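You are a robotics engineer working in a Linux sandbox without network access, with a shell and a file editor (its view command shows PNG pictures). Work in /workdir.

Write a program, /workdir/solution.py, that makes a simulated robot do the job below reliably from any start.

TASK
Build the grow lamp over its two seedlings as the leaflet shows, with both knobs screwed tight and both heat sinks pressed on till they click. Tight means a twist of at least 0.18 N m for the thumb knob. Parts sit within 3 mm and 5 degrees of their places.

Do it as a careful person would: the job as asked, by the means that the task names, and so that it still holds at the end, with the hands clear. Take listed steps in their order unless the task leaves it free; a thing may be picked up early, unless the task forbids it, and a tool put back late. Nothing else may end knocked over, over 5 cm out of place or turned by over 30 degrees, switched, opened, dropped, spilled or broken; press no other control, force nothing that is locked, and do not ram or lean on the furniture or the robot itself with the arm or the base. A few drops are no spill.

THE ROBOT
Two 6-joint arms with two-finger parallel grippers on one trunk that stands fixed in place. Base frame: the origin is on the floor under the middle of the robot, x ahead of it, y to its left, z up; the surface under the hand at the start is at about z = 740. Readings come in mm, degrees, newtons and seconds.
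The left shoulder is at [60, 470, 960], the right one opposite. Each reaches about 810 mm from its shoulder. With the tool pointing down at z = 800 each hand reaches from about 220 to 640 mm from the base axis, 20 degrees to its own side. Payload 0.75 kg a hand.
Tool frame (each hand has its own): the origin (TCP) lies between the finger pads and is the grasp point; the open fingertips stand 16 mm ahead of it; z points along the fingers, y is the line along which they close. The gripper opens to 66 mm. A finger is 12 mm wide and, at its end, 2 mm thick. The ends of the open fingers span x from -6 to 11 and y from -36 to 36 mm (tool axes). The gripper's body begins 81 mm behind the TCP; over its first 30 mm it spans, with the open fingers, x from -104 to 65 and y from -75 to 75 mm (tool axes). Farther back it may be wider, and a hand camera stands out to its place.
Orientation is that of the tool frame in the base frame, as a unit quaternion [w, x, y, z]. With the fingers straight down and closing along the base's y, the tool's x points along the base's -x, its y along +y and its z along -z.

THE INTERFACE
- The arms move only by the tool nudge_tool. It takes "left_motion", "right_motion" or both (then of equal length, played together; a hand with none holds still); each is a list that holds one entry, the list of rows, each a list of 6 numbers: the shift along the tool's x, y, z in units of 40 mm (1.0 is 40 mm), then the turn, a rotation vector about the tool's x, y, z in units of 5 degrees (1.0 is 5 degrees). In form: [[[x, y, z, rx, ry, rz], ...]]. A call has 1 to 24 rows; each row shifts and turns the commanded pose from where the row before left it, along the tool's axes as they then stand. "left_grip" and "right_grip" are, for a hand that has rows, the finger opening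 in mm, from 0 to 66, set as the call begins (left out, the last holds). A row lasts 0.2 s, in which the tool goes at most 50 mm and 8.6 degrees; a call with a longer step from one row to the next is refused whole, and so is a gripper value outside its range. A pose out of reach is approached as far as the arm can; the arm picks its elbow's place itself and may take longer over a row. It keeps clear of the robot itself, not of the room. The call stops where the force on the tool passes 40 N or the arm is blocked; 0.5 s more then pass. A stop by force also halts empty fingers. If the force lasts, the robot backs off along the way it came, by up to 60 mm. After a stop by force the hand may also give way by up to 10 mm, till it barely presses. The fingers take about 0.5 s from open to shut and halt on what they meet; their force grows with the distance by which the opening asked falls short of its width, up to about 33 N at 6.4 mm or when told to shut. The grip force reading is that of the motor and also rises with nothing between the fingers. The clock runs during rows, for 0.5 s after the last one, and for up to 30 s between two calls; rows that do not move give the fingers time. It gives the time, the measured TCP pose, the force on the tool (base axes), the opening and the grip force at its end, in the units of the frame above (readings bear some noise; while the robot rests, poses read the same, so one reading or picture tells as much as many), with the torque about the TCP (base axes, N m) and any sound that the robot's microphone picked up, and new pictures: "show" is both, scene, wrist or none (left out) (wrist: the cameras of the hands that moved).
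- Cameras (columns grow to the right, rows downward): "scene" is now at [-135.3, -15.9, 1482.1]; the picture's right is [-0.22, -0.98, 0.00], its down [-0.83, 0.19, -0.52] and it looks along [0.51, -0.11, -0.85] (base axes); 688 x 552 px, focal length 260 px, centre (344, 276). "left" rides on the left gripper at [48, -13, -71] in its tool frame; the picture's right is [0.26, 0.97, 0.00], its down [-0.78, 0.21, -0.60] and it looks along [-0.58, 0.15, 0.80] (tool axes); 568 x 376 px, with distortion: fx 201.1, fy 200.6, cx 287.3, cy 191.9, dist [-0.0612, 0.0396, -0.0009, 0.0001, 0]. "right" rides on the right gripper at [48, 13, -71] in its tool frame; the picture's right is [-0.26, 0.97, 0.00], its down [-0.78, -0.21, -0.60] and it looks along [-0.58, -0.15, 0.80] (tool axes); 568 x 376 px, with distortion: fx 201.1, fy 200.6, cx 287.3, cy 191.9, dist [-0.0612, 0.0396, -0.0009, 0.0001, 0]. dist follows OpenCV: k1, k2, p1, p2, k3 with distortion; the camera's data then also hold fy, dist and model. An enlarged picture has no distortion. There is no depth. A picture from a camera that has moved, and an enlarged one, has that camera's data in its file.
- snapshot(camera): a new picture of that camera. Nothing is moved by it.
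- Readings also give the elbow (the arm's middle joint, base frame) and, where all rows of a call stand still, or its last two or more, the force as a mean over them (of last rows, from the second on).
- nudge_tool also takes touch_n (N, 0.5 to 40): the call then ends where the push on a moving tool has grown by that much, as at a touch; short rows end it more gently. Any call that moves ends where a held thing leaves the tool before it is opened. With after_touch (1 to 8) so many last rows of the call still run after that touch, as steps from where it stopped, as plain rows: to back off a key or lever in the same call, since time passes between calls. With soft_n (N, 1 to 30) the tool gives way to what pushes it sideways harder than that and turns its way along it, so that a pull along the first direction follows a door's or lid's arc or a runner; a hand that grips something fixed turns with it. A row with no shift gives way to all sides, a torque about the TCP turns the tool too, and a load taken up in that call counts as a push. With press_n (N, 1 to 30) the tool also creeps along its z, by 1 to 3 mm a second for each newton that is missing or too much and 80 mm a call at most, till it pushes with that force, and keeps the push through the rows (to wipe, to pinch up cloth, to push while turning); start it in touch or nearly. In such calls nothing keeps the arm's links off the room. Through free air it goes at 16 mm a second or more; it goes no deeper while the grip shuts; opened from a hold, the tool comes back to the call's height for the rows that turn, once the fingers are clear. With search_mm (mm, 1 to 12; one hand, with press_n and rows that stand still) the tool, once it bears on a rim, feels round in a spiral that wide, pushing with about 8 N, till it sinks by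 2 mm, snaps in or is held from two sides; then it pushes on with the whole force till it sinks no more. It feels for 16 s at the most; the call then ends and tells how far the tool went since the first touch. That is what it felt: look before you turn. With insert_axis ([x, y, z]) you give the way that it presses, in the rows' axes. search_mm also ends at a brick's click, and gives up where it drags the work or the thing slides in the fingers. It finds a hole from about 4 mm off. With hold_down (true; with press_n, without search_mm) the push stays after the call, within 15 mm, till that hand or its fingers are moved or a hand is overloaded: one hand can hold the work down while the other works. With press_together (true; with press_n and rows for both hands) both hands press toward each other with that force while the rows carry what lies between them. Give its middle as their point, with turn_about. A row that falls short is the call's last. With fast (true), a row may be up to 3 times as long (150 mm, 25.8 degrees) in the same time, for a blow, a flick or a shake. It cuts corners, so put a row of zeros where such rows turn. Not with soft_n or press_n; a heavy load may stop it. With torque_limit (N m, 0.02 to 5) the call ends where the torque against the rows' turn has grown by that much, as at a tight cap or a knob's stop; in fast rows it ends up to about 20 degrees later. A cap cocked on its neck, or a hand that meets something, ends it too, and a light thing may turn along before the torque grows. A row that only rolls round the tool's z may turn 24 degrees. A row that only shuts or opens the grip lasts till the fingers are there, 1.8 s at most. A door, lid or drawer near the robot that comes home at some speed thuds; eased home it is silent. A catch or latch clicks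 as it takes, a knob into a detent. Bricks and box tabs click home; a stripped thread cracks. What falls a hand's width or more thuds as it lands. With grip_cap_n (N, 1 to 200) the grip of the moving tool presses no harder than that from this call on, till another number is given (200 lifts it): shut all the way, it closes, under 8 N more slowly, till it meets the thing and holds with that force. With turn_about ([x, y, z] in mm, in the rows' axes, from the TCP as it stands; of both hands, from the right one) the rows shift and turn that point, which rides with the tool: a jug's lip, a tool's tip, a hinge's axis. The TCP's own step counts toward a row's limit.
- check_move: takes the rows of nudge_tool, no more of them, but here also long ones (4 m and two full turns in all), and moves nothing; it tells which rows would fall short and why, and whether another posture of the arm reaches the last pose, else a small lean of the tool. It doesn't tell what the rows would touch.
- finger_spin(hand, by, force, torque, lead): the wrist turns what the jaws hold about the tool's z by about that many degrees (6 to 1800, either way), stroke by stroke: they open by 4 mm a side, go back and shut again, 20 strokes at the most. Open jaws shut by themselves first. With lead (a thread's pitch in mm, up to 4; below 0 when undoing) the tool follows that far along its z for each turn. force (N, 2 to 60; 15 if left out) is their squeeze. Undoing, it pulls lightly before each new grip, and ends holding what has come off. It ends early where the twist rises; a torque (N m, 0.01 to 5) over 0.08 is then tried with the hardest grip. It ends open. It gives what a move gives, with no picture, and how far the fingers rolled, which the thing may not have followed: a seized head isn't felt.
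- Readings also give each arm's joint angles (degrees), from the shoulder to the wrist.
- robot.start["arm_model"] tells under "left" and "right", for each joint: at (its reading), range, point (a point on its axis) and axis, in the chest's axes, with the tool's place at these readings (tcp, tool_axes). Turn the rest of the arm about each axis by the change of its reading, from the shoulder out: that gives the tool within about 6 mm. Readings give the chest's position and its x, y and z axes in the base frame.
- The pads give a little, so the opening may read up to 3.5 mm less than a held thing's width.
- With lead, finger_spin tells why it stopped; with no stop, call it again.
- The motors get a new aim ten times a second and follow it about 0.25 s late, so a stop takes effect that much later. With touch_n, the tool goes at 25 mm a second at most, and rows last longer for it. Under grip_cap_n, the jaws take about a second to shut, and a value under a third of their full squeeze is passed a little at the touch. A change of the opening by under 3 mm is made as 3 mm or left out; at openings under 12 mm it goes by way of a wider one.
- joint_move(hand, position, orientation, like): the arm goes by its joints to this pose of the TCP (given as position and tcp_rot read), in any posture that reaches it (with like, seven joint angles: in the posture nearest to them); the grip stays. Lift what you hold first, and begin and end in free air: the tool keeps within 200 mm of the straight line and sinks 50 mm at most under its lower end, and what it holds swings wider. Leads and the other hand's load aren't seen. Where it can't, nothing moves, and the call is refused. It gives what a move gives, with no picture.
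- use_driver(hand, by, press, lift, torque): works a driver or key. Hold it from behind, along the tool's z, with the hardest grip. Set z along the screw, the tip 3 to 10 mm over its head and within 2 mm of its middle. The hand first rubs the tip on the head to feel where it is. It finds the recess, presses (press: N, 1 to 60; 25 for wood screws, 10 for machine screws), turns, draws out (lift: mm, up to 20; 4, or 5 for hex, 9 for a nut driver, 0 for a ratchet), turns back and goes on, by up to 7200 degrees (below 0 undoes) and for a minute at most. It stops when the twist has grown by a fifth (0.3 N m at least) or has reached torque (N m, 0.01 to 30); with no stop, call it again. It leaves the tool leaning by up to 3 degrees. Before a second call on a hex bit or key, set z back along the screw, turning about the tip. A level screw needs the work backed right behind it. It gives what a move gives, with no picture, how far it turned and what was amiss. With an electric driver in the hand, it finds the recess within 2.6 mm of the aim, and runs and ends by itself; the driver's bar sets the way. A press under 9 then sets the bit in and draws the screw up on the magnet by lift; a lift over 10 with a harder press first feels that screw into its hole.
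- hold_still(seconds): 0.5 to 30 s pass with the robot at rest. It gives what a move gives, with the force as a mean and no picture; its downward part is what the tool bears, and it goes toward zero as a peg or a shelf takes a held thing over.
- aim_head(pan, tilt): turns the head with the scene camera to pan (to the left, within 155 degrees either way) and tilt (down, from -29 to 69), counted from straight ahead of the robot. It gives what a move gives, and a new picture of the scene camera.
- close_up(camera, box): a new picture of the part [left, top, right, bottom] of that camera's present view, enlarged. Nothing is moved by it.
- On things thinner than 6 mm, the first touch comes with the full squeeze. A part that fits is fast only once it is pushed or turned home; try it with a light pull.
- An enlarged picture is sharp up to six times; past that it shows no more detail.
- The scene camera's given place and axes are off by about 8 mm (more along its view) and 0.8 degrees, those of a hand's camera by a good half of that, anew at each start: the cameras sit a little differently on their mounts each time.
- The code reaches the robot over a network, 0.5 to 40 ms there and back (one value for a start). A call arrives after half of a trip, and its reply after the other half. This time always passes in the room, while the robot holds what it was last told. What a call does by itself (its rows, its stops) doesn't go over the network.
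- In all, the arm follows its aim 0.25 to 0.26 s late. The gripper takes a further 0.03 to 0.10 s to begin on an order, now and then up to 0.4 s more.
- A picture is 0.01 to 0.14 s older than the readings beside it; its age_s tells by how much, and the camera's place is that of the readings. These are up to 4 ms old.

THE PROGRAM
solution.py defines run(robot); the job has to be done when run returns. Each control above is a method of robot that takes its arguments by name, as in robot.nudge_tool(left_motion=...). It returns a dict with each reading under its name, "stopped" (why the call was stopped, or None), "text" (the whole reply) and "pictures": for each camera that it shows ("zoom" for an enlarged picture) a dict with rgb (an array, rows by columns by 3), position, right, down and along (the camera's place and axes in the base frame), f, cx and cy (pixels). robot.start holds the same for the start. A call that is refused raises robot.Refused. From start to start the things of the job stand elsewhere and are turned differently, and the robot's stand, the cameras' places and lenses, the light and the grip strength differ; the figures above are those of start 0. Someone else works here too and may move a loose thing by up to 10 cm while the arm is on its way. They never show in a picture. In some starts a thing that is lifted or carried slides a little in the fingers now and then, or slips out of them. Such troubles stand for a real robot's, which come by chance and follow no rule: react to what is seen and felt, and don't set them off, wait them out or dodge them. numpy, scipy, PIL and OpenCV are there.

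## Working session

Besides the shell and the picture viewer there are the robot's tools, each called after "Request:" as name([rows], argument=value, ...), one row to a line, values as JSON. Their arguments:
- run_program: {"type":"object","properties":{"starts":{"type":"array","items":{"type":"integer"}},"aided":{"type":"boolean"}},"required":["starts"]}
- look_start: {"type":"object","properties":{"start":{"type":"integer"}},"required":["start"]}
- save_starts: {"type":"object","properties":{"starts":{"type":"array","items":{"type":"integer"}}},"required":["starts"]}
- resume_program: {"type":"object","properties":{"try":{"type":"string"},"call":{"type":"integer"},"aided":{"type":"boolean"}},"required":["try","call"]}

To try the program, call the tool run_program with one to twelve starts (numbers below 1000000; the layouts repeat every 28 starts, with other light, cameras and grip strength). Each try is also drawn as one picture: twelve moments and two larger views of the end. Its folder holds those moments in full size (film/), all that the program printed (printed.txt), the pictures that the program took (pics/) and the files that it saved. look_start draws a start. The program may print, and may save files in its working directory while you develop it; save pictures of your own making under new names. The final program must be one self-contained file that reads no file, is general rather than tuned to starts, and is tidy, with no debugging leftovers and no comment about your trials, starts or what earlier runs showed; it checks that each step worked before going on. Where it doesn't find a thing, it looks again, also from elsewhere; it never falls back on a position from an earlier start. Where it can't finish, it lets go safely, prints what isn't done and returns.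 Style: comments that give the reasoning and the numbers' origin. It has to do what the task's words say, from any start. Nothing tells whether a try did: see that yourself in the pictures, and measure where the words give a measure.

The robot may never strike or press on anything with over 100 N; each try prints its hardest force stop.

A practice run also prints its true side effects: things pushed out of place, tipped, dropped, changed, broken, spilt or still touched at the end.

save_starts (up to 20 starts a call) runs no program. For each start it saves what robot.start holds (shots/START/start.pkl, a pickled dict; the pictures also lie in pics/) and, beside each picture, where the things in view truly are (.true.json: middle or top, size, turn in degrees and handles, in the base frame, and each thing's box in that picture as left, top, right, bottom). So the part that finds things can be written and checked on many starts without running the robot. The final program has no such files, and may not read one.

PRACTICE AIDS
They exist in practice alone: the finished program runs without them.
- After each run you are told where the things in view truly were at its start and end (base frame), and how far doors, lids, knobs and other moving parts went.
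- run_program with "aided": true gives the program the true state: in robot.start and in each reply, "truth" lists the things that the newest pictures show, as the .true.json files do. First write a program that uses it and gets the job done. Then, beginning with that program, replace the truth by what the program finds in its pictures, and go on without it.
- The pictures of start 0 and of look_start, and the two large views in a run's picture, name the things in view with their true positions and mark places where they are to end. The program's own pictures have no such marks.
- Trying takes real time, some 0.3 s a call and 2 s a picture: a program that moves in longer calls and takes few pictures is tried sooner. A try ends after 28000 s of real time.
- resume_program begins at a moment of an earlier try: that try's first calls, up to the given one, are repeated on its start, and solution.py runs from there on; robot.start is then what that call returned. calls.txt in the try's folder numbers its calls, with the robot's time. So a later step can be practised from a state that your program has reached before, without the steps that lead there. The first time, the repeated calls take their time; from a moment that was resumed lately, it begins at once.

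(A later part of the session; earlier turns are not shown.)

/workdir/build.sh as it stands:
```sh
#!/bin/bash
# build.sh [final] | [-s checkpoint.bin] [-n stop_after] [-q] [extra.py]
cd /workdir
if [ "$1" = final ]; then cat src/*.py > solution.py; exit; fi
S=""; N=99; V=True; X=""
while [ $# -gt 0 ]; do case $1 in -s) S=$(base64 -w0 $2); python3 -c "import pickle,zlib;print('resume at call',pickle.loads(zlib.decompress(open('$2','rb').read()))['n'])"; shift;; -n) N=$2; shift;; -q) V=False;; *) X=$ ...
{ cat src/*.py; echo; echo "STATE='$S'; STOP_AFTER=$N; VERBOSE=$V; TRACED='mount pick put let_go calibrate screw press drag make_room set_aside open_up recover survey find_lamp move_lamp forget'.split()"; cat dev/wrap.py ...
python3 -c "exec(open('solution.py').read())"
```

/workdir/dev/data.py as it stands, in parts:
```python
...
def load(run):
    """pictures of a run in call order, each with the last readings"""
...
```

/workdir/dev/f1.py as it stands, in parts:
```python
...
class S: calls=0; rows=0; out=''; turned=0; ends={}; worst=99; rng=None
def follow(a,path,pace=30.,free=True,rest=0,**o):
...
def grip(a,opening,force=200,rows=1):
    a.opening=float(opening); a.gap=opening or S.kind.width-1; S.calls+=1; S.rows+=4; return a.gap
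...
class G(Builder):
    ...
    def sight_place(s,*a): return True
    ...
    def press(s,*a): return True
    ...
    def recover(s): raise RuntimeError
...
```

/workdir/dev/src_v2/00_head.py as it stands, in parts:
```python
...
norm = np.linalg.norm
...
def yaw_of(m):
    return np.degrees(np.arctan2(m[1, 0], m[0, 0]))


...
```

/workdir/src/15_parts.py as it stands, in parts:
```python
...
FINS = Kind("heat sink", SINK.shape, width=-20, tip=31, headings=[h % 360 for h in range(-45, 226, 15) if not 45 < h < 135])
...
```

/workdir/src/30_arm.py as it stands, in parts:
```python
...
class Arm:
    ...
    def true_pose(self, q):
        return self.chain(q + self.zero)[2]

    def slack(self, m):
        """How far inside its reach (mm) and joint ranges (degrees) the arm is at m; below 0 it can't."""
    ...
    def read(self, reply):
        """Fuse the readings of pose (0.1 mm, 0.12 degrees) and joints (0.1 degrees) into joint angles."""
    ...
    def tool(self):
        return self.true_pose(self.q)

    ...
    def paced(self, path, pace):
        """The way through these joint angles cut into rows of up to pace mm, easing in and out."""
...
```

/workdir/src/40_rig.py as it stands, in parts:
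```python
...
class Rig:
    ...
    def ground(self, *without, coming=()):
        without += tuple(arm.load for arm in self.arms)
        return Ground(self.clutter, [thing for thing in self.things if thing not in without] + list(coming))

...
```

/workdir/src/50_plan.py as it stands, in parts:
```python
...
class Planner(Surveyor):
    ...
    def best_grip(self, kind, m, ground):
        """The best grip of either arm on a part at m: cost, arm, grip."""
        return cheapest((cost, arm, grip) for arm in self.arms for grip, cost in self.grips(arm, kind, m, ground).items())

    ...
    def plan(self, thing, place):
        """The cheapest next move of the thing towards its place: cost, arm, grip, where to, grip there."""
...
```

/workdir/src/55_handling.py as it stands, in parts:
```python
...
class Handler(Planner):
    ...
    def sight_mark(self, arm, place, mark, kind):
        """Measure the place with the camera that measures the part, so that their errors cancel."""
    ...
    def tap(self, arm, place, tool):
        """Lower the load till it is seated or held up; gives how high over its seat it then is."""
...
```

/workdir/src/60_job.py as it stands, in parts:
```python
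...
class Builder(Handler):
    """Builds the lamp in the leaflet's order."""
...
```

```bash
cd /workdir && cat src/60_job.py dev/wrap.py dev/f1.py
```

```text
# ---------------------------------------------------------------- the job

PITCH = 1.2  # of the studs' thread (mm a turn)
# A knob runs free with under 0.05 N m and must reach 0.18. Gripped with 20 N it slips at about 0.3.
SNUG, TIGHT = 0.15, 0.24


class Builder(Handler):
    """Builds the lamp in the leaflet's order."""

    def screw(self, arm, place, grip):
        """Turn the held knob down its stud, stroke by stroke; tells whether it came tight."""
        knob, tool = arm.load, arm.tool
        span = self.strokes(arm, place.pose, self.grips(arm, KNOB, place.pose, self.ground(), place.clear + 20))[grip]
        axis, full = apply(tool, arm.hold[:3, 3]), 360 * KNOB.thread / PITCH
        arm.load, turned, twists, force = None, 0, [0.0], 23

        def joints(angle, turned):
            """The hand at this angle of a stroke. It follows the thread, and presses till that has caught."""
            return arm.angles(raised(swivel(axis, -angle) @ tool, -KNOB.thread * min(turned / full, 1) - 3 * (turned < 300)))

        def stroke(end, piece, force, limit):
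            """Grip, turn piece by piece, let go and come back; tells whether the twist passed the limit."""
            nonlocal turned
            self.shut(arm, KNOB, force)
            angle, passed = 0, False
            while angle < end and not passed:
                step = min(piece, end - angle)
                arm.follow([joints(angle + part, turned + part) for part in np.linspace(0, step, 8)], 40, 0)
                angle, turned = angle + step, turned + step
                # The last joint is a soft spring: how far it stays behind tells the twist better than the readings do.
                twists.append(STIFFNESS[5] * arm.sign * np.radians(arm.plan - arm.q)[5] / -tool[2, 2])
                passed = twists[-1] - np.median(twists) > limit
            arm.relax()
            arm.grip(42)
            # An upright hand only turns its last joint, and may do that fast.
            back = [joints(part, turned) for part in np.linspace(angle, 0, 28)]
            arm.follow(back, 35 if grip[1] else 110, fast=not grip[1])
            if norm((arm.tool - arm.true_pose(arm.plan))[:3, 3]) > 3:
                arm.glide(arm.true_pose(arm.plan), side=1.5, spin=3)
            return passed

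        while turned < 2 * full and force < 33:
            # Slipping on the lobes, the twist comes and goes every 45 degrees; so pieces end at changing phases.
            if stroke(span, 67.5 if turned + span < 0.85 * full else 22.5, 20, SNUG):
                if stroke(40, 4, force, TIGHT):
                    knob.pose = place.pose
                    return True
                force += 2
        return False

    def press(self, sink):
        """Push a heat sink straight down, harder and harder, till it snaps."""
        cost, *choice = self.best_grip(FINS, sink.pose, self.ground(sink))
        if cost == np.inf:
            raise Trouble("no hand reaches the top of the heat sink")
        arm, grip = choice
        arm.opening = FINS.opening
        self.travel(arm, raised(standing(sink.pose) @ FINS.grip(*grip), FINS.hover))
        tool = standing(sink.pose) @ FINS.grip(*grip)
        arm.glide(raised(tool, 5), side=1.2, spin=3)
        arm.line(raised(tool, -2), 3, 0)
        seat, tip, drift = arm.tool, (0, 0, 16), np.zeros(3)
        for force in range(10, 54, 4):
            # The joints are springs of unlike stiffness; each is led by just what it bears under an upright force.
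            joints, axes, here = arm.chain(arm.q + arm.zero)
            torques = np.cross(axes, apply(here, tip) - joints) @ UP * -force / 1000
            miss = apply(here, tip) - apply(seat, tip)
            drift = (drift - 0.5 * miss) * (1, 1, 0) + miss * UP
            lead = arm.angles(shifted(seat, drift)) + np.degrees(torques / STIFFNESS)
            if arm.follow(np.linspace(arm.plan, lead, 3)[1:], None, 0) or self.snapped or norm(miss) > 8:
                break
        arm.relax()
        arm.line(raised(arm.tool, FINS.hover + 5), 8, 0)
        if not self.snapped:
            raise Trouble("the heat sink has not snapped on")
        return True

    def carry(self, thing, arm, grip, place, end):
        """Take the thing to a place, and screw it down there if it needs that; tells whether it is there."""
        if not self.pick(arm, thing, grip):
            return False
        self.snapped = False
        self.put(arm, place, end)
        loose = thing.kind.thread and place.carrier and not self.screw(arm, place, end)
        self.let_go(arm, thing.kind)
        if not self.snapped and not self.sits(arm, thing, place):
            return False
        if loose:
            self.doubts.append(f"a {thing.kind.name} is on its stud but not tight")
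        return True

    def set_aside(self, thing, taboo=np.zeros((0, 3))):
        starts = {arm: self.grips(arm, thing.kind, thing.pose, self.ground(thing)) for arm in self.arms}
        cost, *move = self.plan_aside(thing, starts, taboo)
        if cost < np.inf:
            self.carry(thing, *move)
        return cost < np.inf

    def drag(self, bar, arm, tools):
        """Pull the bar along with the shut fingers in one of its big holes, then find it anew."""
        planned = bar.pose
        arm.opening = 0.0
        if not self.approach(arm, bar, tools[0]) or span_of(planned, bar.pose) > 8:
            return
        first, last = (shifted(m, (bar.pose - planned)[:3, 3] * (1, 1, 0)) for m in (tools[0], tools[-1]))
        self.reach_down(arm, BAR, first)
        arm.line(last, 8, 0)
        arm.line(between(last, first, 1 / len(tools)), 8, 0)
        arm.line(raised(arm.tool, BAR.hover), 10, 0)
        self.forget(bar)
        self.survey(last[:3, 3])

    def make_room(self, things, coming=(), gone=()):
        """Do the next thing that brings one of these parts within reach: set a neighbour aside, or drag it."""
        cost, *way = cheapest((*self.plan_room(thing, coming, gone), thing) for thing in things)
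        if cost < np.inf:
            aside, taboo, drag, thing = way
            if not aside:
                return self.drag(thing, *drag)
            if any(self.set_aside(other, taboo) for other in sorted(aside, key=lambda other: -other.kind.height)):
                return None
        raise Trouble(f"no grip reaches the {things[0].kind.name}")

    def open_up(self):
        """Fetch one part out that the standing lamp would shut in; tells whether none is left."""
        lamp, posts = self.lamp(), self.loose(POST)
        for bar in self.loose(BAR):
            if self.best_grip(BAR, bar.pose, self.ground(bar, *posts, coming=lamp[:2]))[0] == np.inf:
                self.make_room([bar], lamp[:2], posts)
                return False
        for thing in self.loose(KNOB, SHADE, MODULE, SINK):
            now, later = (self.best_grip(thing.kind, thing.pose, self.ground(thing, coming=coming))[0] for coming in ((), lamp))
            if later > max(4.5, now + 1.5) and self.set_aside(thing):
                return False
        return True

    def fit_one(self, kind, place):
        """Make the next move that gets a part of this kind into the place; gives the part once it is there."""
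        if not self.loose(kind):
            raise Trouble(f"no loose {kind.name} is to be seen")
        cost, *move = cheapest((*self.plan(thing, place), thing) for thing in self.loose(kind))
        if cost == np.inf:
            return self.make_room(self.loose(kind))
        arm, grip, target, end, thing = move
        if self.carry(thing, arm, grip, target, end) and target is place:
            thing.fitted = True
            return thing
        return None

    def recover(self):
        """After a mishap: get clear, see where everything stands, and set down what is still held."""
        self.call("hold_still", seconds=1)
        near = None
        for arm in self.arms:
            if arm.lost_load():
                near = arm.load.at
                self.things.remove(arm.load)
                arm.load = None
            if not arm.load and 3 < arm.gap < 60:
                arm.grip(min(66, arm.gap + 12))
            if arm.slack(raised(arm.tool, 40)) > -2:
                arm.line(raised(arm.tool, 40), 10, 0)
        self.survey(near)
        for arm in self.arms:
            if thing := arm.load:
                source, grip = arm.source
                cost, *move = self.plan_aside(thing, {arm: {grip: 0}})
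                self.put(arm, *move[2:] if cost < np.inf else (Place(None, source[:3, 3], yaw=yaw_of(source)), grip))
                self.let_go(arm, thing.kind)

    def persist(self, step, *arguments):
        """Repeat a step till it gives a result; a mishap is put right and the step taken up again."""
        mishaps, upset = 0, False
        for _ in range(25):
            try:
                if upset:
                    self.recover()
                    upset = False
                if result := step(*arguments):
                    return result
            except Trouble as trouble:
                mishaps, upset = mishaps + 1, True
                if mishaps > 4:
                    raise
                print("Mishap:", trouble)
        raise Trouble("the same step is tried over and over")

    def mount(self, kind, place):
        return self.persist(self.fit_one, kind, place)

    def build(self):
        sides = (1, -1)
        saucer = self.mount(SAUCER, Place(self.base, (0, 0, PLATE), 6))
        for side in sides:
            self.mount(POT, Place(saucer, (side * HOLE, 0, 2.5), 10))
        self.persist(self.open_up)
        posts = [self.mount(POST, Place(self.base, (side * STUD, 0, PLATE), 38 - PLATE)) for side in sides]
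        bar = self.mount(BAR, Studs(posts))
        for post in posts:
            self.mount(KNOB, Place(post, (0, 0, SHOULDER + BAR_TOP), POST_TOP - SHOULDER - BAR_TOP))
        shades = [self.mount(SHADE, Place(bar, (side * HOLE, 0, -12), 26)) for side in sides]
        for shade in shades:
            self.mount(MODULE, Place(shade, (0, 0, 37), 7))
        for shade in shades:
            sink = self.mount(SINK, Place(shade, (0, 0, 37), 7, over=11, guide=bar))
            if not self.snapped:
                self.persist(self.press, sink)

    def withdraw(self):
        """Leave the work with empty hands, well clear of it."""
        try:
            if any(arm.load for arm in self.arms):
                self.recover()
            for arm in self.arms:
                self.park(arm)
        except Trouble as trouble:
            print("Not done: getting the hands clear;", trouble)


def run(robot):
    builder = Builder(robot)
    try:
        builder.prepare()
        builder.build()
    except (Trouble, robot.Refused) as trouble:
        print("Giving up:", trouble)
    builder.withdraw()
    undone = builder.doubts + [f"{left} x {kind.name} not fitted" for kind, count in STOCK.items() if kind is not HOLDER
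                               for left in [count - sum(thing.fitted for thing in builder.all(kind))] if left]
    print("Not done: " + "; ".join(undone) if undone else "The lamp is built.")


# ================================================================ development wrapper
import sys, pickle, time, base64, zlib, traceback, functools
np.set_printoptions(precision=2, suppress=True, linewidth=220)
KINDS={k.name:k for k in (BASE,SAUCER,BAR,POST,POT,SHADE,MODULE,KNOB,SINK,HOLDER)}
NAMES={'lamp base':BASE,'pot saucer':SAUCER,'lamp bar':BAR,'square post':POST,'seedling pot':POT,'lamp shade':SHADE,'light module':MODULE,'thumb knob':KNOB,'heat sink':SINK,'post holder':HOLDER}
class DEV: out=None; n=0; t=0; depth=0; fits=[]; g=None; done=[]; log=[]; last=None; truth=None; pics=0
def P(*a): print('%4d %5.0f '%(DEV.n,DEV.t)+'  '*DEV.depth+' '.join(map(str,a)),file=DEV.out,flush=True)
def v6(m): return np.r_[m[:3,3],turn_of(m[:3,:3])]
def kname(shape): return next((k.name for k in KINDS.values() if k.shape is shape),'?')
def brief(x):
    if isinstance(x,Arm): return x.name[0].upper()
    if isinstance(x,Thing): return '%s%s'%(x.kind.name,x.at.round().astype(int))
    if isinstance(x,Kind): return x.name
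    if isinstance(x,Place): return ('place' if x.carrier else 'spot')+str(x.pose[:3,3].round().astype(int))
    if isinstance(x,np.ndarray) and x.shape==(4,4): return str(x[:3,3].round(1))
    if isinstance(x,(tuple,list)): return '('+','.join(map(brief,x))+')'
    if isinstance(x,float): return '%.2f'%x
    return str(x)
def traced(cls,name,inline=False):
    f=getattr(cls,name)
    @functools.wraps(f)
    def w(self,*a,**k):
        if not inline: P(name,*map(brief,a))
        DEV.depth+=1
        try: r=f(self,*a,**k)
        except Trouble as e:
            if not hasattr(e,'told'): e.told=1; P('TROUBLE',e)
            raise
        finally: DEV.depth-=1
        if inline: P(name,*map(brief,a),'->',brief(r))
        elif r is False: P('-> False')
        return r
    setattr(cls,name,w)
_call=Rig.call
def call(self,name,**k):
    DEV.n+=1; r=_call(self,name,**k)
    if 'time' in r: DEV.t=r['time']
    if 'left_position' in r: DEV.last=r
    DEV.log.append((name,k,{a:b for a,b in r.items() if a not in('pictures','truth')},[(a.q.copy(),a.aim) for a in self.arms]))
    extra=[l for l in r.get('text','').split('\n') if re.search('heard|reach',l) and 'none' not in l.lower()]
    if r.get('stopped') or extra: P('!!',name,r.get('stopped'),extra)
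    return r
Rig.call=call
_fit=fit
def fit(views,shape,start,freedom,spans=(2.5,1.5,1.,.7),others=(),prior=None,frame=np.eye(4)):
    r=_fit(views,shape,start,freedom,spans,others,prior,frame); ref=getattr(DEV,'ref',None); ref=start if ref is None else ref
    i=len(DEV.fits); v=views[0]
    if hasattr(v,'tool'):
        P('fit#%d %s %.2f'%(i,kname(shape),r[1]),r[0][:3,3],'yaw %.1f tilt %.1f'%(yaw_of(r[0]),tilt_of(r[0])),'d',v6(inv(ref@frame)@r[0]@frame).round(1))
        DEV.fits.append(dict(n=DEV.n,png=cv2.imencode('.png',v.rgb)[1],blocked=cv2.imencode('.png',v.blocked)[1],f=v.f,middle=v.middle,camera=v.camera,tool=v.tool,kind=kname(shape),ref=ref,start=start,args=getattr(DEV,'args',None),freedom=freedom,others=[(kname(s),m) for s,m in others],frame=frame,result=r))
    return r
_locate=locate
def locate(views,shape,m,extent,*a,**k):
    DEV.ref=m; DEV.args=extent
    try: return _locate(views,shape,m,extent,*a,**k)
    finally: DEV.ref=DEV.args=None
_line,_glide,_grip=Arm.line,Arm.glide,Arm.grip
def rt(arm,e,at):
    u=at[:2]-arm.shoulder[:2]; u=u/norm(u); return np.array([e[:2]@u,e[1]*u[0]-e[0]*u[1],e[2]]).round(1)
def line(self,goal,*a,**k):
    r=_line(self,goal,*a,**k); p=self.hold[:3,3] if self.load else np.zeros(3)
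    if VERBOSE: P('line z%.1f'%goal[2,3],'err',rt(self,apply(self.tool,p)-apply(goal,p),goal[:3,3]),turn_of(self.tool[:3,:3]@goal[:3,:3].T).round(1),'F',DEV.last[self.name+'_force'],self.gap)
    return r
def glide(self,goal,point=(0,0,0),*a,**k):
    n=DEV.n; r=_glide(self,goal,point,*a,**k)
    if VERBOSE: P('glide %d'%(DEV.n-n),'err',rt(self,apply(self.tool,point)-apply(goal,point),goal[:3,3]),turn_of(self.tool[:3,:3]@goal[:3,:3].T).round(1))
    return r
def grip(self,*a,**k):
    r=_grip(self,*a,**k)
    if VERBOSE: P('grip',a,r,DEV.last[self.name+'_finger_force'])
    return r
Arm.line,Arm.glide,Arm.grip=line,glide,grip
for n_ in TRACED:
    if hasattr(Builder,n_): traced(Builder,n_)
for n_ in ('plan','sits','tap'): traced(Builder,n_,True)
def state(g):
    return dict(n=DEV.n,things=[{**t.__dict__,'kind':t.kind.name} for t in g.things],done=list(DEV.done),
        rig={k:v for k,v in g.__dict__.items() if k not in('robot','arms','things','base') and not callable(v)},
        arms=[{**{k:v for k,v in a.__dict__.items() if k!='rig'},'lens':{**a.lens,'rgb':0*a.lens['rgb']},'load':g.things.index(a.load) if a.load else None} for a in g.arms])
def checkpoint(g,tag):
    open('cp_%s.bin'%tag,'wb').write(zlib.compress(pickle.dumps(state(g)))); P('CHECKPOINT',tag,'call',DEV.n)
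def restore(robot,s):
    g=Builder.__new__(Builder); g.robot=robot; g.__dict__.update(s['rig']); g.things=[]; g.arms=[]
    for d in s['things']:
        t=Thing.__new__(Thing); t.__dict__.update(d); t.kind=KINDS[d['kind']]; g.things.append(t)
    for d in s['arms']:
        a=Arm.__new__(Arm); a.__dict__.update(d); a.rig=g; a.load=None if d['load'] is None else g.things[d['load']]; g.arms.append(a)
    g.base=g.all(BASE)[0]; DEV.n=s['n']; DEV.replay=list(s['done']); DEV.done=list(s['done']); DEV.last=robot.start
    return g
_mount=Builder.mount
def mount(self,kind,*a,**k):
    if getattr(DEV,'replay',None): return self.things[DEV.replay.pop(0)]
    if len(DEV.done)>=STOP_AFTER: raise StopIteration
    t=_mount(self,kind,*a,**k); DEV.done.append(self.things.index(t)); checkpoint(self,len(DEV.done)); return t
Builder.mount=mount
def true_of(name,at):
    T=[t for t in DEV.last.get('truth') or [] if name in t['name']]
    t=min(T,key=lambda t:norm(np.array(t['centre'][:2])-at[:2]),default=None)
    return t and (t['centre'],t['yaw'],t['tilt'])
def report(a,tag):
    r=DEV.last; P(tag,'tool',a.tool[:3,3],'yaw %.1f'%yaw_of(a.tool),'gap',a.gap,r[a.name+'_finger_force'],'F',r[a.name+'_force'],'T',r[a.name+'_torque'])
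def said(r): P('TEXT',[l for l in r['text'].split('\n') if not re.match(r'(left|right|chest|head|time|truth)',l)])
def true_things(g):
    r=g.call('snapshot',camera='scene'); return r.get('truth') or []
def run(robot):
    DEV.out=open('out.txt','w'); DEV.n=0; DEV.fits=[]; DEV.done=[]; DEV.log=[]; DEV.depth=0; DEV.replay=None; t0=time.process_time()
    try:
        if STATE: g=restore(robot,pickle.loads(zlib.decompress(base64.b64decode(STATE))))
        else:
            g=Builder(robot); begin(g); checkpoint(g,0)
        DEV.g=g; experiment(g)
    except StopIteration: pass
    except Exception as e:
        P('END',traceback.format_exc() if not isinstance(e,Trouble) else e); print('FAILED',repr(e))
    finally:
        P('cpu %.0f'%(time.process_time()-t0)); pickle.dump(DEV.fits,open('fits.pkl','wb')); pickle.dump(DEV.log,open('log.pkl','wb')); DEV.out.close()
def begin(g):
    g.prepare(); P('base',v6(g.base.pose))
    for a in g.arms: P(a.name,a.zero,v6(a.mount@inv(a.nominal_mount)))
    cv2.imwrite('clutter.png',np.dstack([g.clutter-TABLE,g.ground().tops-TABLE,60*g.table]).clip(0,255).astype(np.uint8)[::-1,::-1])
_take=Builder.take_stock
def take_stock(self,outlook):
    old=list(self.things); _take(self,outlook); DEV.pics+=1; v=outlook.view
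    pickle.dump(dict(rgb=cv2.imencode('.png',v.rgb)[1],blocked=cv2.imencode('.png',v.blocked)[1],f=v.f,middle=v.middle,camera=v.camera,things=[(t.kind.name,t.pose,t.fitted,t in old) for t in self.things]),open('stock_%d.pkl'%DEV.pics,'wb'))
    P('stock#%d'%DEV.pics,'gone',brief([t for t in old if t not in self.things]),'new',brief([t for t in self.things if t not in old]),'missing',brief(self.missing()))
Builder.take_stock=take_stock
_sits=Builder.sits
def sits(self,arm,thing,place):
    r=_sits(self,arm,thing,place); miss=inv(place.pose)@thing.pose
    P('  miss',miss[:3,3].round(1),'tilt %.1f yaw %.1f'%(tilt_of(miss),wrap(yaw_of(miss),thing.kind.symmetry or 1)),'true',true_of(next(k for k,v in NAMES.items() if v is thing.kind),thing.at)); return r
Builder.sits=sits
_follow=Arm.follow
def follow(self,path,pace=30.,learn=.7,**k):
    r=_follow(self,path,pace,learn,**k); f=sys._getframe(1)
    if f.f_code.co_name=='press': report(self,'  push %d'%f.f_locals['force'])
    if f.f_code.co_name=='stroke' and not learn:
        L=f.f_locals; P('  piece %d of %d'%(L['angle']+L['step'],L['turned']+L['step']),'twist %.2f'%(10.4*self.sign*np.radians(self.plan-self.q)[5]),'T %.2f'%DEV.last[self.name+'_torque'][2],'err',(self.tool-self.true_pose(self.plan))[:3,3].round(1),self.gap)
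    return r
Arm.follow=follow
def experiment(g):
    try: g.build()
    finally: g.withdraw(); P('doubts',g.doubts); print('doubts',g.doubts,'fitted',sum(t.fitted for t in g.things))
"""Kinematic dry run of the whole job: python3 f1.py [-v] layouts..."""
import sys,pickle,glob,json,time,traceback
ROOT='/workdir/'
exec(''.join(open(f).read() for f in sorted(glob.glob(ROOT+'src/*.py'))))
np.set_printoptions(precision=1,suppress=True,linewidth=200)
NAMES={'lamp base':BASE,'pot saucer':SAUCER,'lamp bar':BAR,'square post':POST,'seedling pot':POT,'lamp shade':SHADE,'light module':MODULE,'thumb knob':KNOB,'heat sink':SINK,'post holder':HOLDER}
class Fake:
    def __init__(s,n): s.start=pickle.load(open(ROOT+'shots/%d/start.pkl'%n,'rb'))
class S: calls=0; rows=0; out=''; turned=0; ends={}; worst=99; rng=None
def follow(a,path,pace=30.,free=True,rest=0,**o):
    rows=a.paced(path,pace) if pace else path; S.calls+=-(-len(rows)//24); S.rows+=len(rows)
    sl=min(a.slack(a.true_pose(q)) for q in rows)
    if sl<-5 and not o.get('torque_limit'): S.out+=' [slack %.0f %s]'%(sl,sys._getframe(2).f_code.co_name)
    y=yaw_of(a.tool); a.q=np.array(rows[-1])
    if a.load: a.load.pose=a.tool@a.hold
    if 'torque_limit' in o:
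        S.turned+=(y-yaw_of(a.tool))%360
        if S.turned>2160: return 'torque'
def grip(a,opening,force=200,rows=1):
    a.opening=float(opening); a.gap=opening or S.kind.width-1; S.calls+=1; S.rows+=4; return a.gap
Arm.follow=follow; Arm.grip=grip
class G(Builder):
    def call(s,*a,**k): pass
    def sight(s,arm,t,**k):
        if not t.measured and S.noise: t.pose=upright(t.at+S.rng.normal(0,1,3)*(2,2,0),yaw_of(t.pose)+S.rng.normal(0,2 if t.kind.radius>40 else 8))
        t.measured=True; return True
    def sight_load(s,arm): pass
    def sight_place(s,*a): return True
    def sits(s,*a): return True
    def survey(s,near=None):
        for a in s.arms: s.park(a)
    def forget(s,t): pass
    def press(s,*a): return True
    def drags(s,*a):
        for o in Builder.drags(s,*a): S.ends[id(o[2])]=o; yield o
    def drag(s,bar,arm,tools):
        m=S.ends[id(tools)][3]; S.out+=' drag:%s%d'%(arm.name[0],10*len(tools)-20); p=bar.pose; Builder.drag(s,bar,arm,tools); bar.pose=m; bar.measured=False
    def screw(s,arm,place,grip):
        S.turned=0; n=S.calls; r=Builder.screw(s,arm,place,grip); S.out+='/%d'%(S.calls-n); return r
    def pick(s,arm,t,grip):
        S.kind=t.kind; S.out+=' %s:%s%d'%(t.kind.name.split()[-1][:3],arm.name[0],grip[1])+('@%d'%grip[2] if grip[2] else '')
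        r=Builder.pick(s,arm,t,grip); S.out+='' if r else '?'; return r
    def put(s,arm,place,grip):
        S.out+='' if place.carrier else '>'; Builder.put(s,arm,place,grip)
    def route(s,arm,goal):
        try: return Builder.route(s,arm,goal)
        except Trouble: S.fail=(s,arm,goal); pickle.dump((arm.name,arm.q,goal),open('/tmp/route.pkl','wb')); raise
    def recover(s): raise RuntimeError
def world(n,seed=0):
    g=G(Fake(n)); T=json.load(open(ROOT+'shots/%d/pics/000_scene.true.json'%n))['things']; S.rng=np.random.default_rng(seed+n); S.noise=seed>0
    g.things=[Thing(NAMES[t['name']],upright((*t['centre'][:2],t['foot_top_z'][0]),t['yaw'])) for t in T if t['name'] in NAMES]
    g.base=B=g.all(BASE)[0]; B.fitted=True; X,Y=MAP_POINTS[...,0],MAP_POINTS[...,1]
    g.clutter[(abs(X-B.at[0]-50)<75)&(abs(Y-B.at[1]+460)<65)]=860; g.clutter[(abs(X-B.at[0]-30)<90)&(abs(Y-B.at[1]-410)<50)]=810
    g.clutter[X>B.at[0]+290]=900; g.table=X>B.at[0]-185
    if S.noise:
        for a in g.arms: a.zero=S.rng.normal(0,1,6)*(.5,.4,.4,1.5,1,1.5)
    return g
if __name__=='__main__':
  seed=int(sys.argv[1])
  for n in map(int,sys.argv[2:]):
    g=world(n,seed); S.calls=S.rows=0; S.out='%2d'%n; t0=time.time()
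    if g.missing(): S.out+=' MISSING %s'%[k.name for k in g.missing()]
    try:
        for a in g.arms: g.park(a)
        g.build(); g.withdraw()
    except RuntimeError: S.out+=' XXX'
    except Exception as e: S.out+=' XXX '+(str(e) if isinstance(e,Trouble) else traceback.format_exc())
    print(S.out,'| %d calls %d rows %.0fs'%(S.calls,S.rows,time.time()-t0),flush=True)
```

```bash
cd /workdir && python3 - <<'E'
s=open('dev/f1.py').read()
old=s[s.index("def follow(a,path"):s.index("def grip(a,")]
new='''def follow(a,path,pace=30.,learn=.7,**o):
    rows=a.paced(path,pace) if pace else path; S.calls+=-(-len(rows)//24); S.rows+=len(rows); who=sys._getframe(1).f_code.co_name
    sl=min(a.slack(a.true_pose(q)) for q in rows)
    if sl<-5 and who!='press': S.out+=' [slack %.0f %s]'%(sl,sys._getframe(2).f_code.co_name)
    y=yaw_of(a.tool); q0=a.q; a.plan=np.array(rows[-1]); a.q=a.plan.copy()
    if who=='stroke' and not learn:
        S.turned+=(y-yaw_of(a.tool))%360
        if S.turned>2160: a.q[5]-=a.sign*2
    if who=='press': a.q=q0; a.rig.snapped=True
    if a.load: a.load.pose=a.tool@a.hold
'''
s=s.replace(old,new)
s=s.replace("    def sight_place(s,*a): return True\n","    def sight_mark(s,*a): return True\n    def tap(s,arm,place,tool):\n        h=Builder.tap(s,arm,place,tool); return 10 if arm.load.kind.thread and norm((tool@arm.hold-place.pose)[:2,3])>3 else h\n")
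s=s.replace("    def press(s,*a): return True\n","    def press(s,*a):\n        S.out+=' press:%s%d'%(s.best_grip(FINS,a[0].pose,s.ground(a[0]))[1].name[0],s.best_grip(FINS,a[0].pose,s.ground(a[0]))[2][1]); return Builder.press(s,*a)\n")
s=s.replace("    def recover(s): raise RuntimeError","    def recover(s): raise RuntimeError")
open('dev/f1.py','w').write(s)
E
./build.sh && cd dev && time python3 f1.py 0 0 2
```

```text
 0 sau:r0 pot:r10 pot:l10 pos:l0> pos:r0 pos:l20 bar:r0@90 kno:r0/90 kno:r0> kno:l0/90 sha:r0 sha:r30 mod:r0 mod:l10 sin:r0 press:r0 sin:r20 press:l15 | 465 calls 3480 rows 16s
 2 MISSING ['post holder'] sau:r0 pot:r15 pot:l0 sin:r0> pos:l10> pos:r0 pos:l5 bar:l25@90 kno:r0/90 kno:r5> kno:l0/90 sha:r0 sha:r20 mod:r0 mod:l5 sin:r0 press:r0 sin:l5 press:l10 | 481 calls 3567 rows 22s
real	0m38.089s
user	0m38.583s
sys	0m0.260s
```

```bash
cd /workdir/dev && (nohup python3 f1.py 1 $(seq 0 27) > /tmp/dry1.txt 2>&1 &) ; sleep 1; echo started
```

```text
started
```

Request:
run_program(starts=[0,2,3,5])

```text
start 0: the program ran to its end; ended at 1579 s after 983 calls; force stops 0; side effects: none; picture: runs/023_start0/film.png
truly, at the start (base frame, mm): lamp base middle [445.0, -40.0, 759.0], turned -90.0 degrees; pot saucer middle [315.0, -71.0, 757.0], turned -102.0 degrees; lamp bar middle [556.0, -50.0, 747.0], turned -91.0 degrees; square post middle [537.0, 171.0, 832.0], turned -104.0 degrees; seedling pot middle [309.0, 104.0, 780.0], turned 62.0 degrees; lamp shade middle [663.0, -270.0, 762.0], turned -71.0 degrees; light module middle [365.0, 189.0, 749.0], turned 5.0 degrees; square post middle [601.0, 154.0, 832.0], turned -104.0 degrees; seedling pot middle [457.0, 178.0, 780.0], turned -167.0 degrees; lamp shade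 middle [366.0, -366.0, 762.0], turned 135.0 degrees; light module middle [293.0, -300.0, 749.0], turned 141.0 degrees; thumb knob middle [497.0, -312.0, 753.0], turned 81.0 degrees; heat sink middle [475.0, -232.0, 755.0], turned -110.0 degrees; thumb knob middle [558.0, -252.0, 753.0], turned 113.0 degrees; heat sink middle [340.0, -228.0, 755.0], turned 150.0 degrees; post holder middle [569.0, 163.0, 754.0], turned -104.0 degrees
truly, at the end (base frame, mm): lamp base middle [445.0, -40.0, 759.0], turned -90.0 degrees; pot saucer middle [445.0, -40.0, 771.0], turned -90.0 degrees; lamp bar middle [445.0, -40.0, 901.0], turned -90.0 degrees; square post middle [445.0, 78.0, 836.0], turned 179.0 degrees; seedling pot middle [445.0, 11.0, 798.0], turned 78.0 degrees; lamp shade middle [446.0, 12.0, 904.0], turned -10.0 degrees; light module middle [640.0, 147.0, 749.0], turned -76.0 degrees; square post middle [445.0, -158.0, 836.0], turned 179.0 degrees; seedling pot middle [446.0, -92.0, 798.0], turned 135.0 degrees; lamp shade middle [445.0, -92.0, 904.0], turned -173.0 degrees; thumb knob middle [445.0, 78.0, 921.0], turned -122.0 degrees; heat sink middle [445.0, -92.0, 935.0], turned -92.0 degrees; thumb knob middle [445.0, -158.0, 921.0], turned -140.0 degrees; heat sink middle [446.0, 12.0, 935.0], turned 90.0 degrees; filter cartridge middle [325.0, -452.0, 756.0], turned 90.0 degrees; float keeper middle [315.0, -505.0, 747.0], turned 90.0 degrees
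truly, parts that move: brown carton right bottom flap turns from 90 (shut) to 0 (open) degrees: -0 at the start, -0 to -0 on the way, -0 at the end
Mishap: the shade does not go in
doubts [] fitted 15

start 2: the program ran to its end; ended at 1480 s after 847 calls; force stops 0; side effects: none; picture: runs/023_start2/film.png
truly, at the start (base frame, mm): lamp base middle [439.0, -19.0, 759.0], turned -89.0 degrees; pot saucer middle [327.0, -31.0, 757.0], turned -88.0 degrees; lamp bar middle [574.0, -6.0, 747.0], turned -88.0 degrees; square post middle [523.0, 194.0, 832.0], turned -64.0 degrees; seedling pot middle [305.0, 125.0, 780.0], turned 47.0 degrees; lamp shade middle [559.0, -379.0, 762.0], turned -19.0 degrees; light module middle [337.0, 197.0, 749.0], turned 146.0 degrees; square post middle [583.0, 223.0, 832.0], turned -64.0 degrees; seedling pot middle [425.0, 212.0, 780.0], turned 4.0 degrees; lamp shade middle [331.0, -265.0, 762.0], turned -18.0 degrees; light module middle [319.0, -203.0, 749.0], turned 109.0 degrees; thumb knob middle [580.0, -311.0, 753.0], turned 6.0 degrees; heat sink middle [410.0, -212.0, 755.0], turned 25.0 degrees; thumb knob middle [556.0, -193.0, 753.0], turned -101.0 degrees; heat sink middle [442.0, -300.0, 755.0], turned -99.0 degrees; filter cartridge middle [325.0, -452.0, 756.0], turned 90.0 degrees
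truly, at the end (base frame, mm): lamp base middle [439.0, -19.0, 759.0], turned -89.0 degrees; pot saucer middle [440.0, -19.0, 771.0], turned -89.0 degrees; lamp bar middle [440.0, -19.0, 901.0], turned -89.0 degrees; square post middle [438.0, 99.0, 836.0], turned 1.0 degrees; seedling pot middle [440.0, 33.0, 798.0], turned 63.0 degrees; lamp shade middle [441.0, -71.0, 904.0], turned 102.0 degrees; light module middle [439.0, 34.0, 928.0], turned 147.0 degrees; square post middle [441.0, -137.0, 836.0], turned 180.0 degrees; seedling pot middle [441.0, -71.0, 798.0], turned -10.0 degrees; lamp shade middle [440.0, 34.0, 904.0], turned 132.0 degrees; light module middle [441.0, -71.0, 928.0], turned 79.0 degrees; thumb knob middle [441.0, -137.0, 921.0], turned 144.0 degrees; heat sink middle [440.0, 34.0, 935.0], turned 91.0 degrees; thumb knob middle [438.0, 99.0, 921.0], turned -7.0 degrees; heat sink middle [441.0, -71.0, 935.0], turned -90.0 degrees; filter cartridge middle [325.0, -452.0, 756.0], turned 90.0 degrees
truly, parts that move: brown carton right bottom flap turns from 90 (shut) to 0 (open) degrees: -0 at the start, -0 to -0 on the way, -0 at the end
doubts [] fitted 15

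start 3: the program ran to its end; ended at 1550 s after 900 calls; force stops 0; side effects: none; picture: runs/023_start3/film.png
truly, at the start (base frame, mm): lamp base middle [437.0, 107.0, 759.0], turned -97.0 degrees; pot saucer middle [304.0, 140.0, 757.0], turned 83.0 degrees; lamp bar middle [571.0, 133.0, 747.0], turned -91.0 degrees; square post middle [426.0, 305.0, 832.0], turned -84.0 degrees; seedling pot middle [593.0, 385.0, 780.0], turned -64.0 degrees; lamp shade middle [551.0, -217.0, 762.0], turned 116.0 degrees; light module middle [279.0, 366.0, 749.0], turned 138.0 degrees; square post middle [492.0, 312.0, 832.0], turned -84.0 degrees; seedling pot middle [400.0, 389.0, 780.0], turned -90.0 degrees; lamp shade middle [321.0, -103.0, 762.0], turned -99.0 degrees; light module middle [284.0, -12.0, 749.0], turned -74.0 degrees; thumb knob middle [380.0, -106.0, 753.0], turned -6.0 degrees; heat sink middle [338.0, -180.0, 755.0], turned 169.0 degrees; thumb knob middle [448.0, -104.0, 753.0], turned -39.0 degrees; heat sink middle [565.0, -111.0, 755.0], turned -12.0 degrees; post holder middle [459.0, 309.0, 754.0], turned -84.0 degrees
truly, at the end (base frame, mm): lamp base middle [437.0, 107.0, 759.0], turned -98.0 degrees; pot saucer middle [437.0, 107.0, 771.0], turned 83.0 degrees; lamp bar middle [437.0, 107.0, 901.0], turned -98.0 degrees; square post middle [421.0, -10.0, 836.0], turned -99.0 degrees; seedling pot middle [444.0, 159.0, 798.0], turned -90.0 degrees; lamp shade middle [429.0, 55.0, 904.0], turned -131.0 degrees; light module middle [429.0, 55.0, 928.0], turned 117.0 degrees; square post middle [452.0, 224.0, 836.0], turned -98.0 degrees; seedling pot middle [430.0, 55.0, 798.0], turned -21.0 degrees; lamp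 shade middle [444.0, 158.0, 904.0], turned -87.0 degrees; thumb knob middle [452.0, 223.0, 921.0], turned -161.0 degrees; heat sink middle [444.0, 158.0, 935.0], turned -98.0 degrees; thumb knob middle [421.0, -10.0, 921.0], turned -19.0 degrees; heat sink middle [429.0, 55.0, 935.0], turned 74.0 degrees; float ring middle [315.0, -405.0, 747.0], turned 90.0 degrees; float keeper middle [315.0, -355.0, 747.0], turned 90.0 degrees
Mishap: the bar slipped out of the fingers
doubts [] fitted 15

start 5: the program ran to its end; ended at 1426 s after 831 calls; force stops 3, the hardest at 49 N; side effects: gl sink1 is still touched; picture: runs/023_start5/film.png
truly, at the start (base frame, mm): lamp base middle [435.0, -81.0, 759.0], turned -92.0 degrees; pot saucer middle [302.0, -116.0, 757.0], turned -95.0 degrees; lamp bar middle [571.0, -92.0, 747.0], turned -86.0 degrees; square post middle [457.0, 108.0, 832.0], turned -82.0 degrees; seedling pot middle [310.0, 194.0, 780.0], turned -42.0 degrees; lamp shade middle [649.0, -401.0, 762.0], turned 75.0 degrees; light module middle [509.0, 177.0, 749.0], turned 140.0 degrees; square post middle [522.0, 118.0, 832.0], turned -82.0 degrees; seedling pot middle [326.0, 55.0, 780.0], turned -122.0 degrees; lamp shade middle [471.0, -338.0, 762.0], turned 178.0 degrees; light module middle [295.0, -304.0, 749.0], turned -38.0 degrees; thumb knob middle [440.0, -404.0, 753.0], turned 28.0 degrees; heat sink middle [543.0, -421.0, 755.0], turned -162.0 degrees; thumb knob middle [347.0, -422.0, 753.0], turned 116.0 degrees; heat sink middle [368.0, -276.0, 755.0], turned -135.0 degrees; post holder middle [489.0, 113.0, 754.0], turned -82.0 degrees
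truly, at the end (base frame, mm): lamp base middle [435.0, -81.0, 759.0], turned -92.0 degrees; pot saucer middle [435.0, -81.0, 771.0], turned -92.0 degrees; lamp bar middle [434.0, -80.0, 901.0], turned -92.0 degrees; square post middle [438.0, 37.0, 836.0], turned -93.0 degrees; seedling pot middle [434.0, -133.0, 798.0], turned 23.0 degrees; lamp shade middle [432.0, -133.0, 904.0], turned 159.0 degrees; light module middle [528.0, 84.0, 753.0], turned -87.0 degrees; square post middle [431.0, -199.0, 836.0], turned -93.0 degrees; seedling pot middle [437.0, -28.0, 798.0], turned -140.0 degrees; lamp shade middle [435.0, -29.0, 904.0], turned -136.0 degrees; light module middle [464.0, 260.0, 753.0], turned 83.0 degrees; thumb knob middle [430.0, -199.0, 921.0], turned 58.0 degrees; heat sink middle [543.0, -421.0, 755.0], turned -162.0 degrees; thumb knob middle [438.0, 37.0, 921.0], turned -147.0 degrees; heat sink middle [297.0, 9.0, 756.0], turned -62.0 degrees; post holder middle [486.0, 114.0, 754.0], turned -82.0 degrees
truly, parts that move: brown carton back bottom flap turns from 90 (shut) to 0 (open) degrees: 0 at the start, 0 to 0 on the way, 0 at the end
Mishap: the heat sink does not go in
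Mishap: something stands on the spot that seemed bare
Mishap: something stands on the spot that seemed bare
Mishap: something stands on the spot that seemed bare
Not done: getting the hands clear; something stands on the spot that seemed bare
doubts [] fitted 13
FAILED Trouble('something stands on the spot that seemed bare')
```

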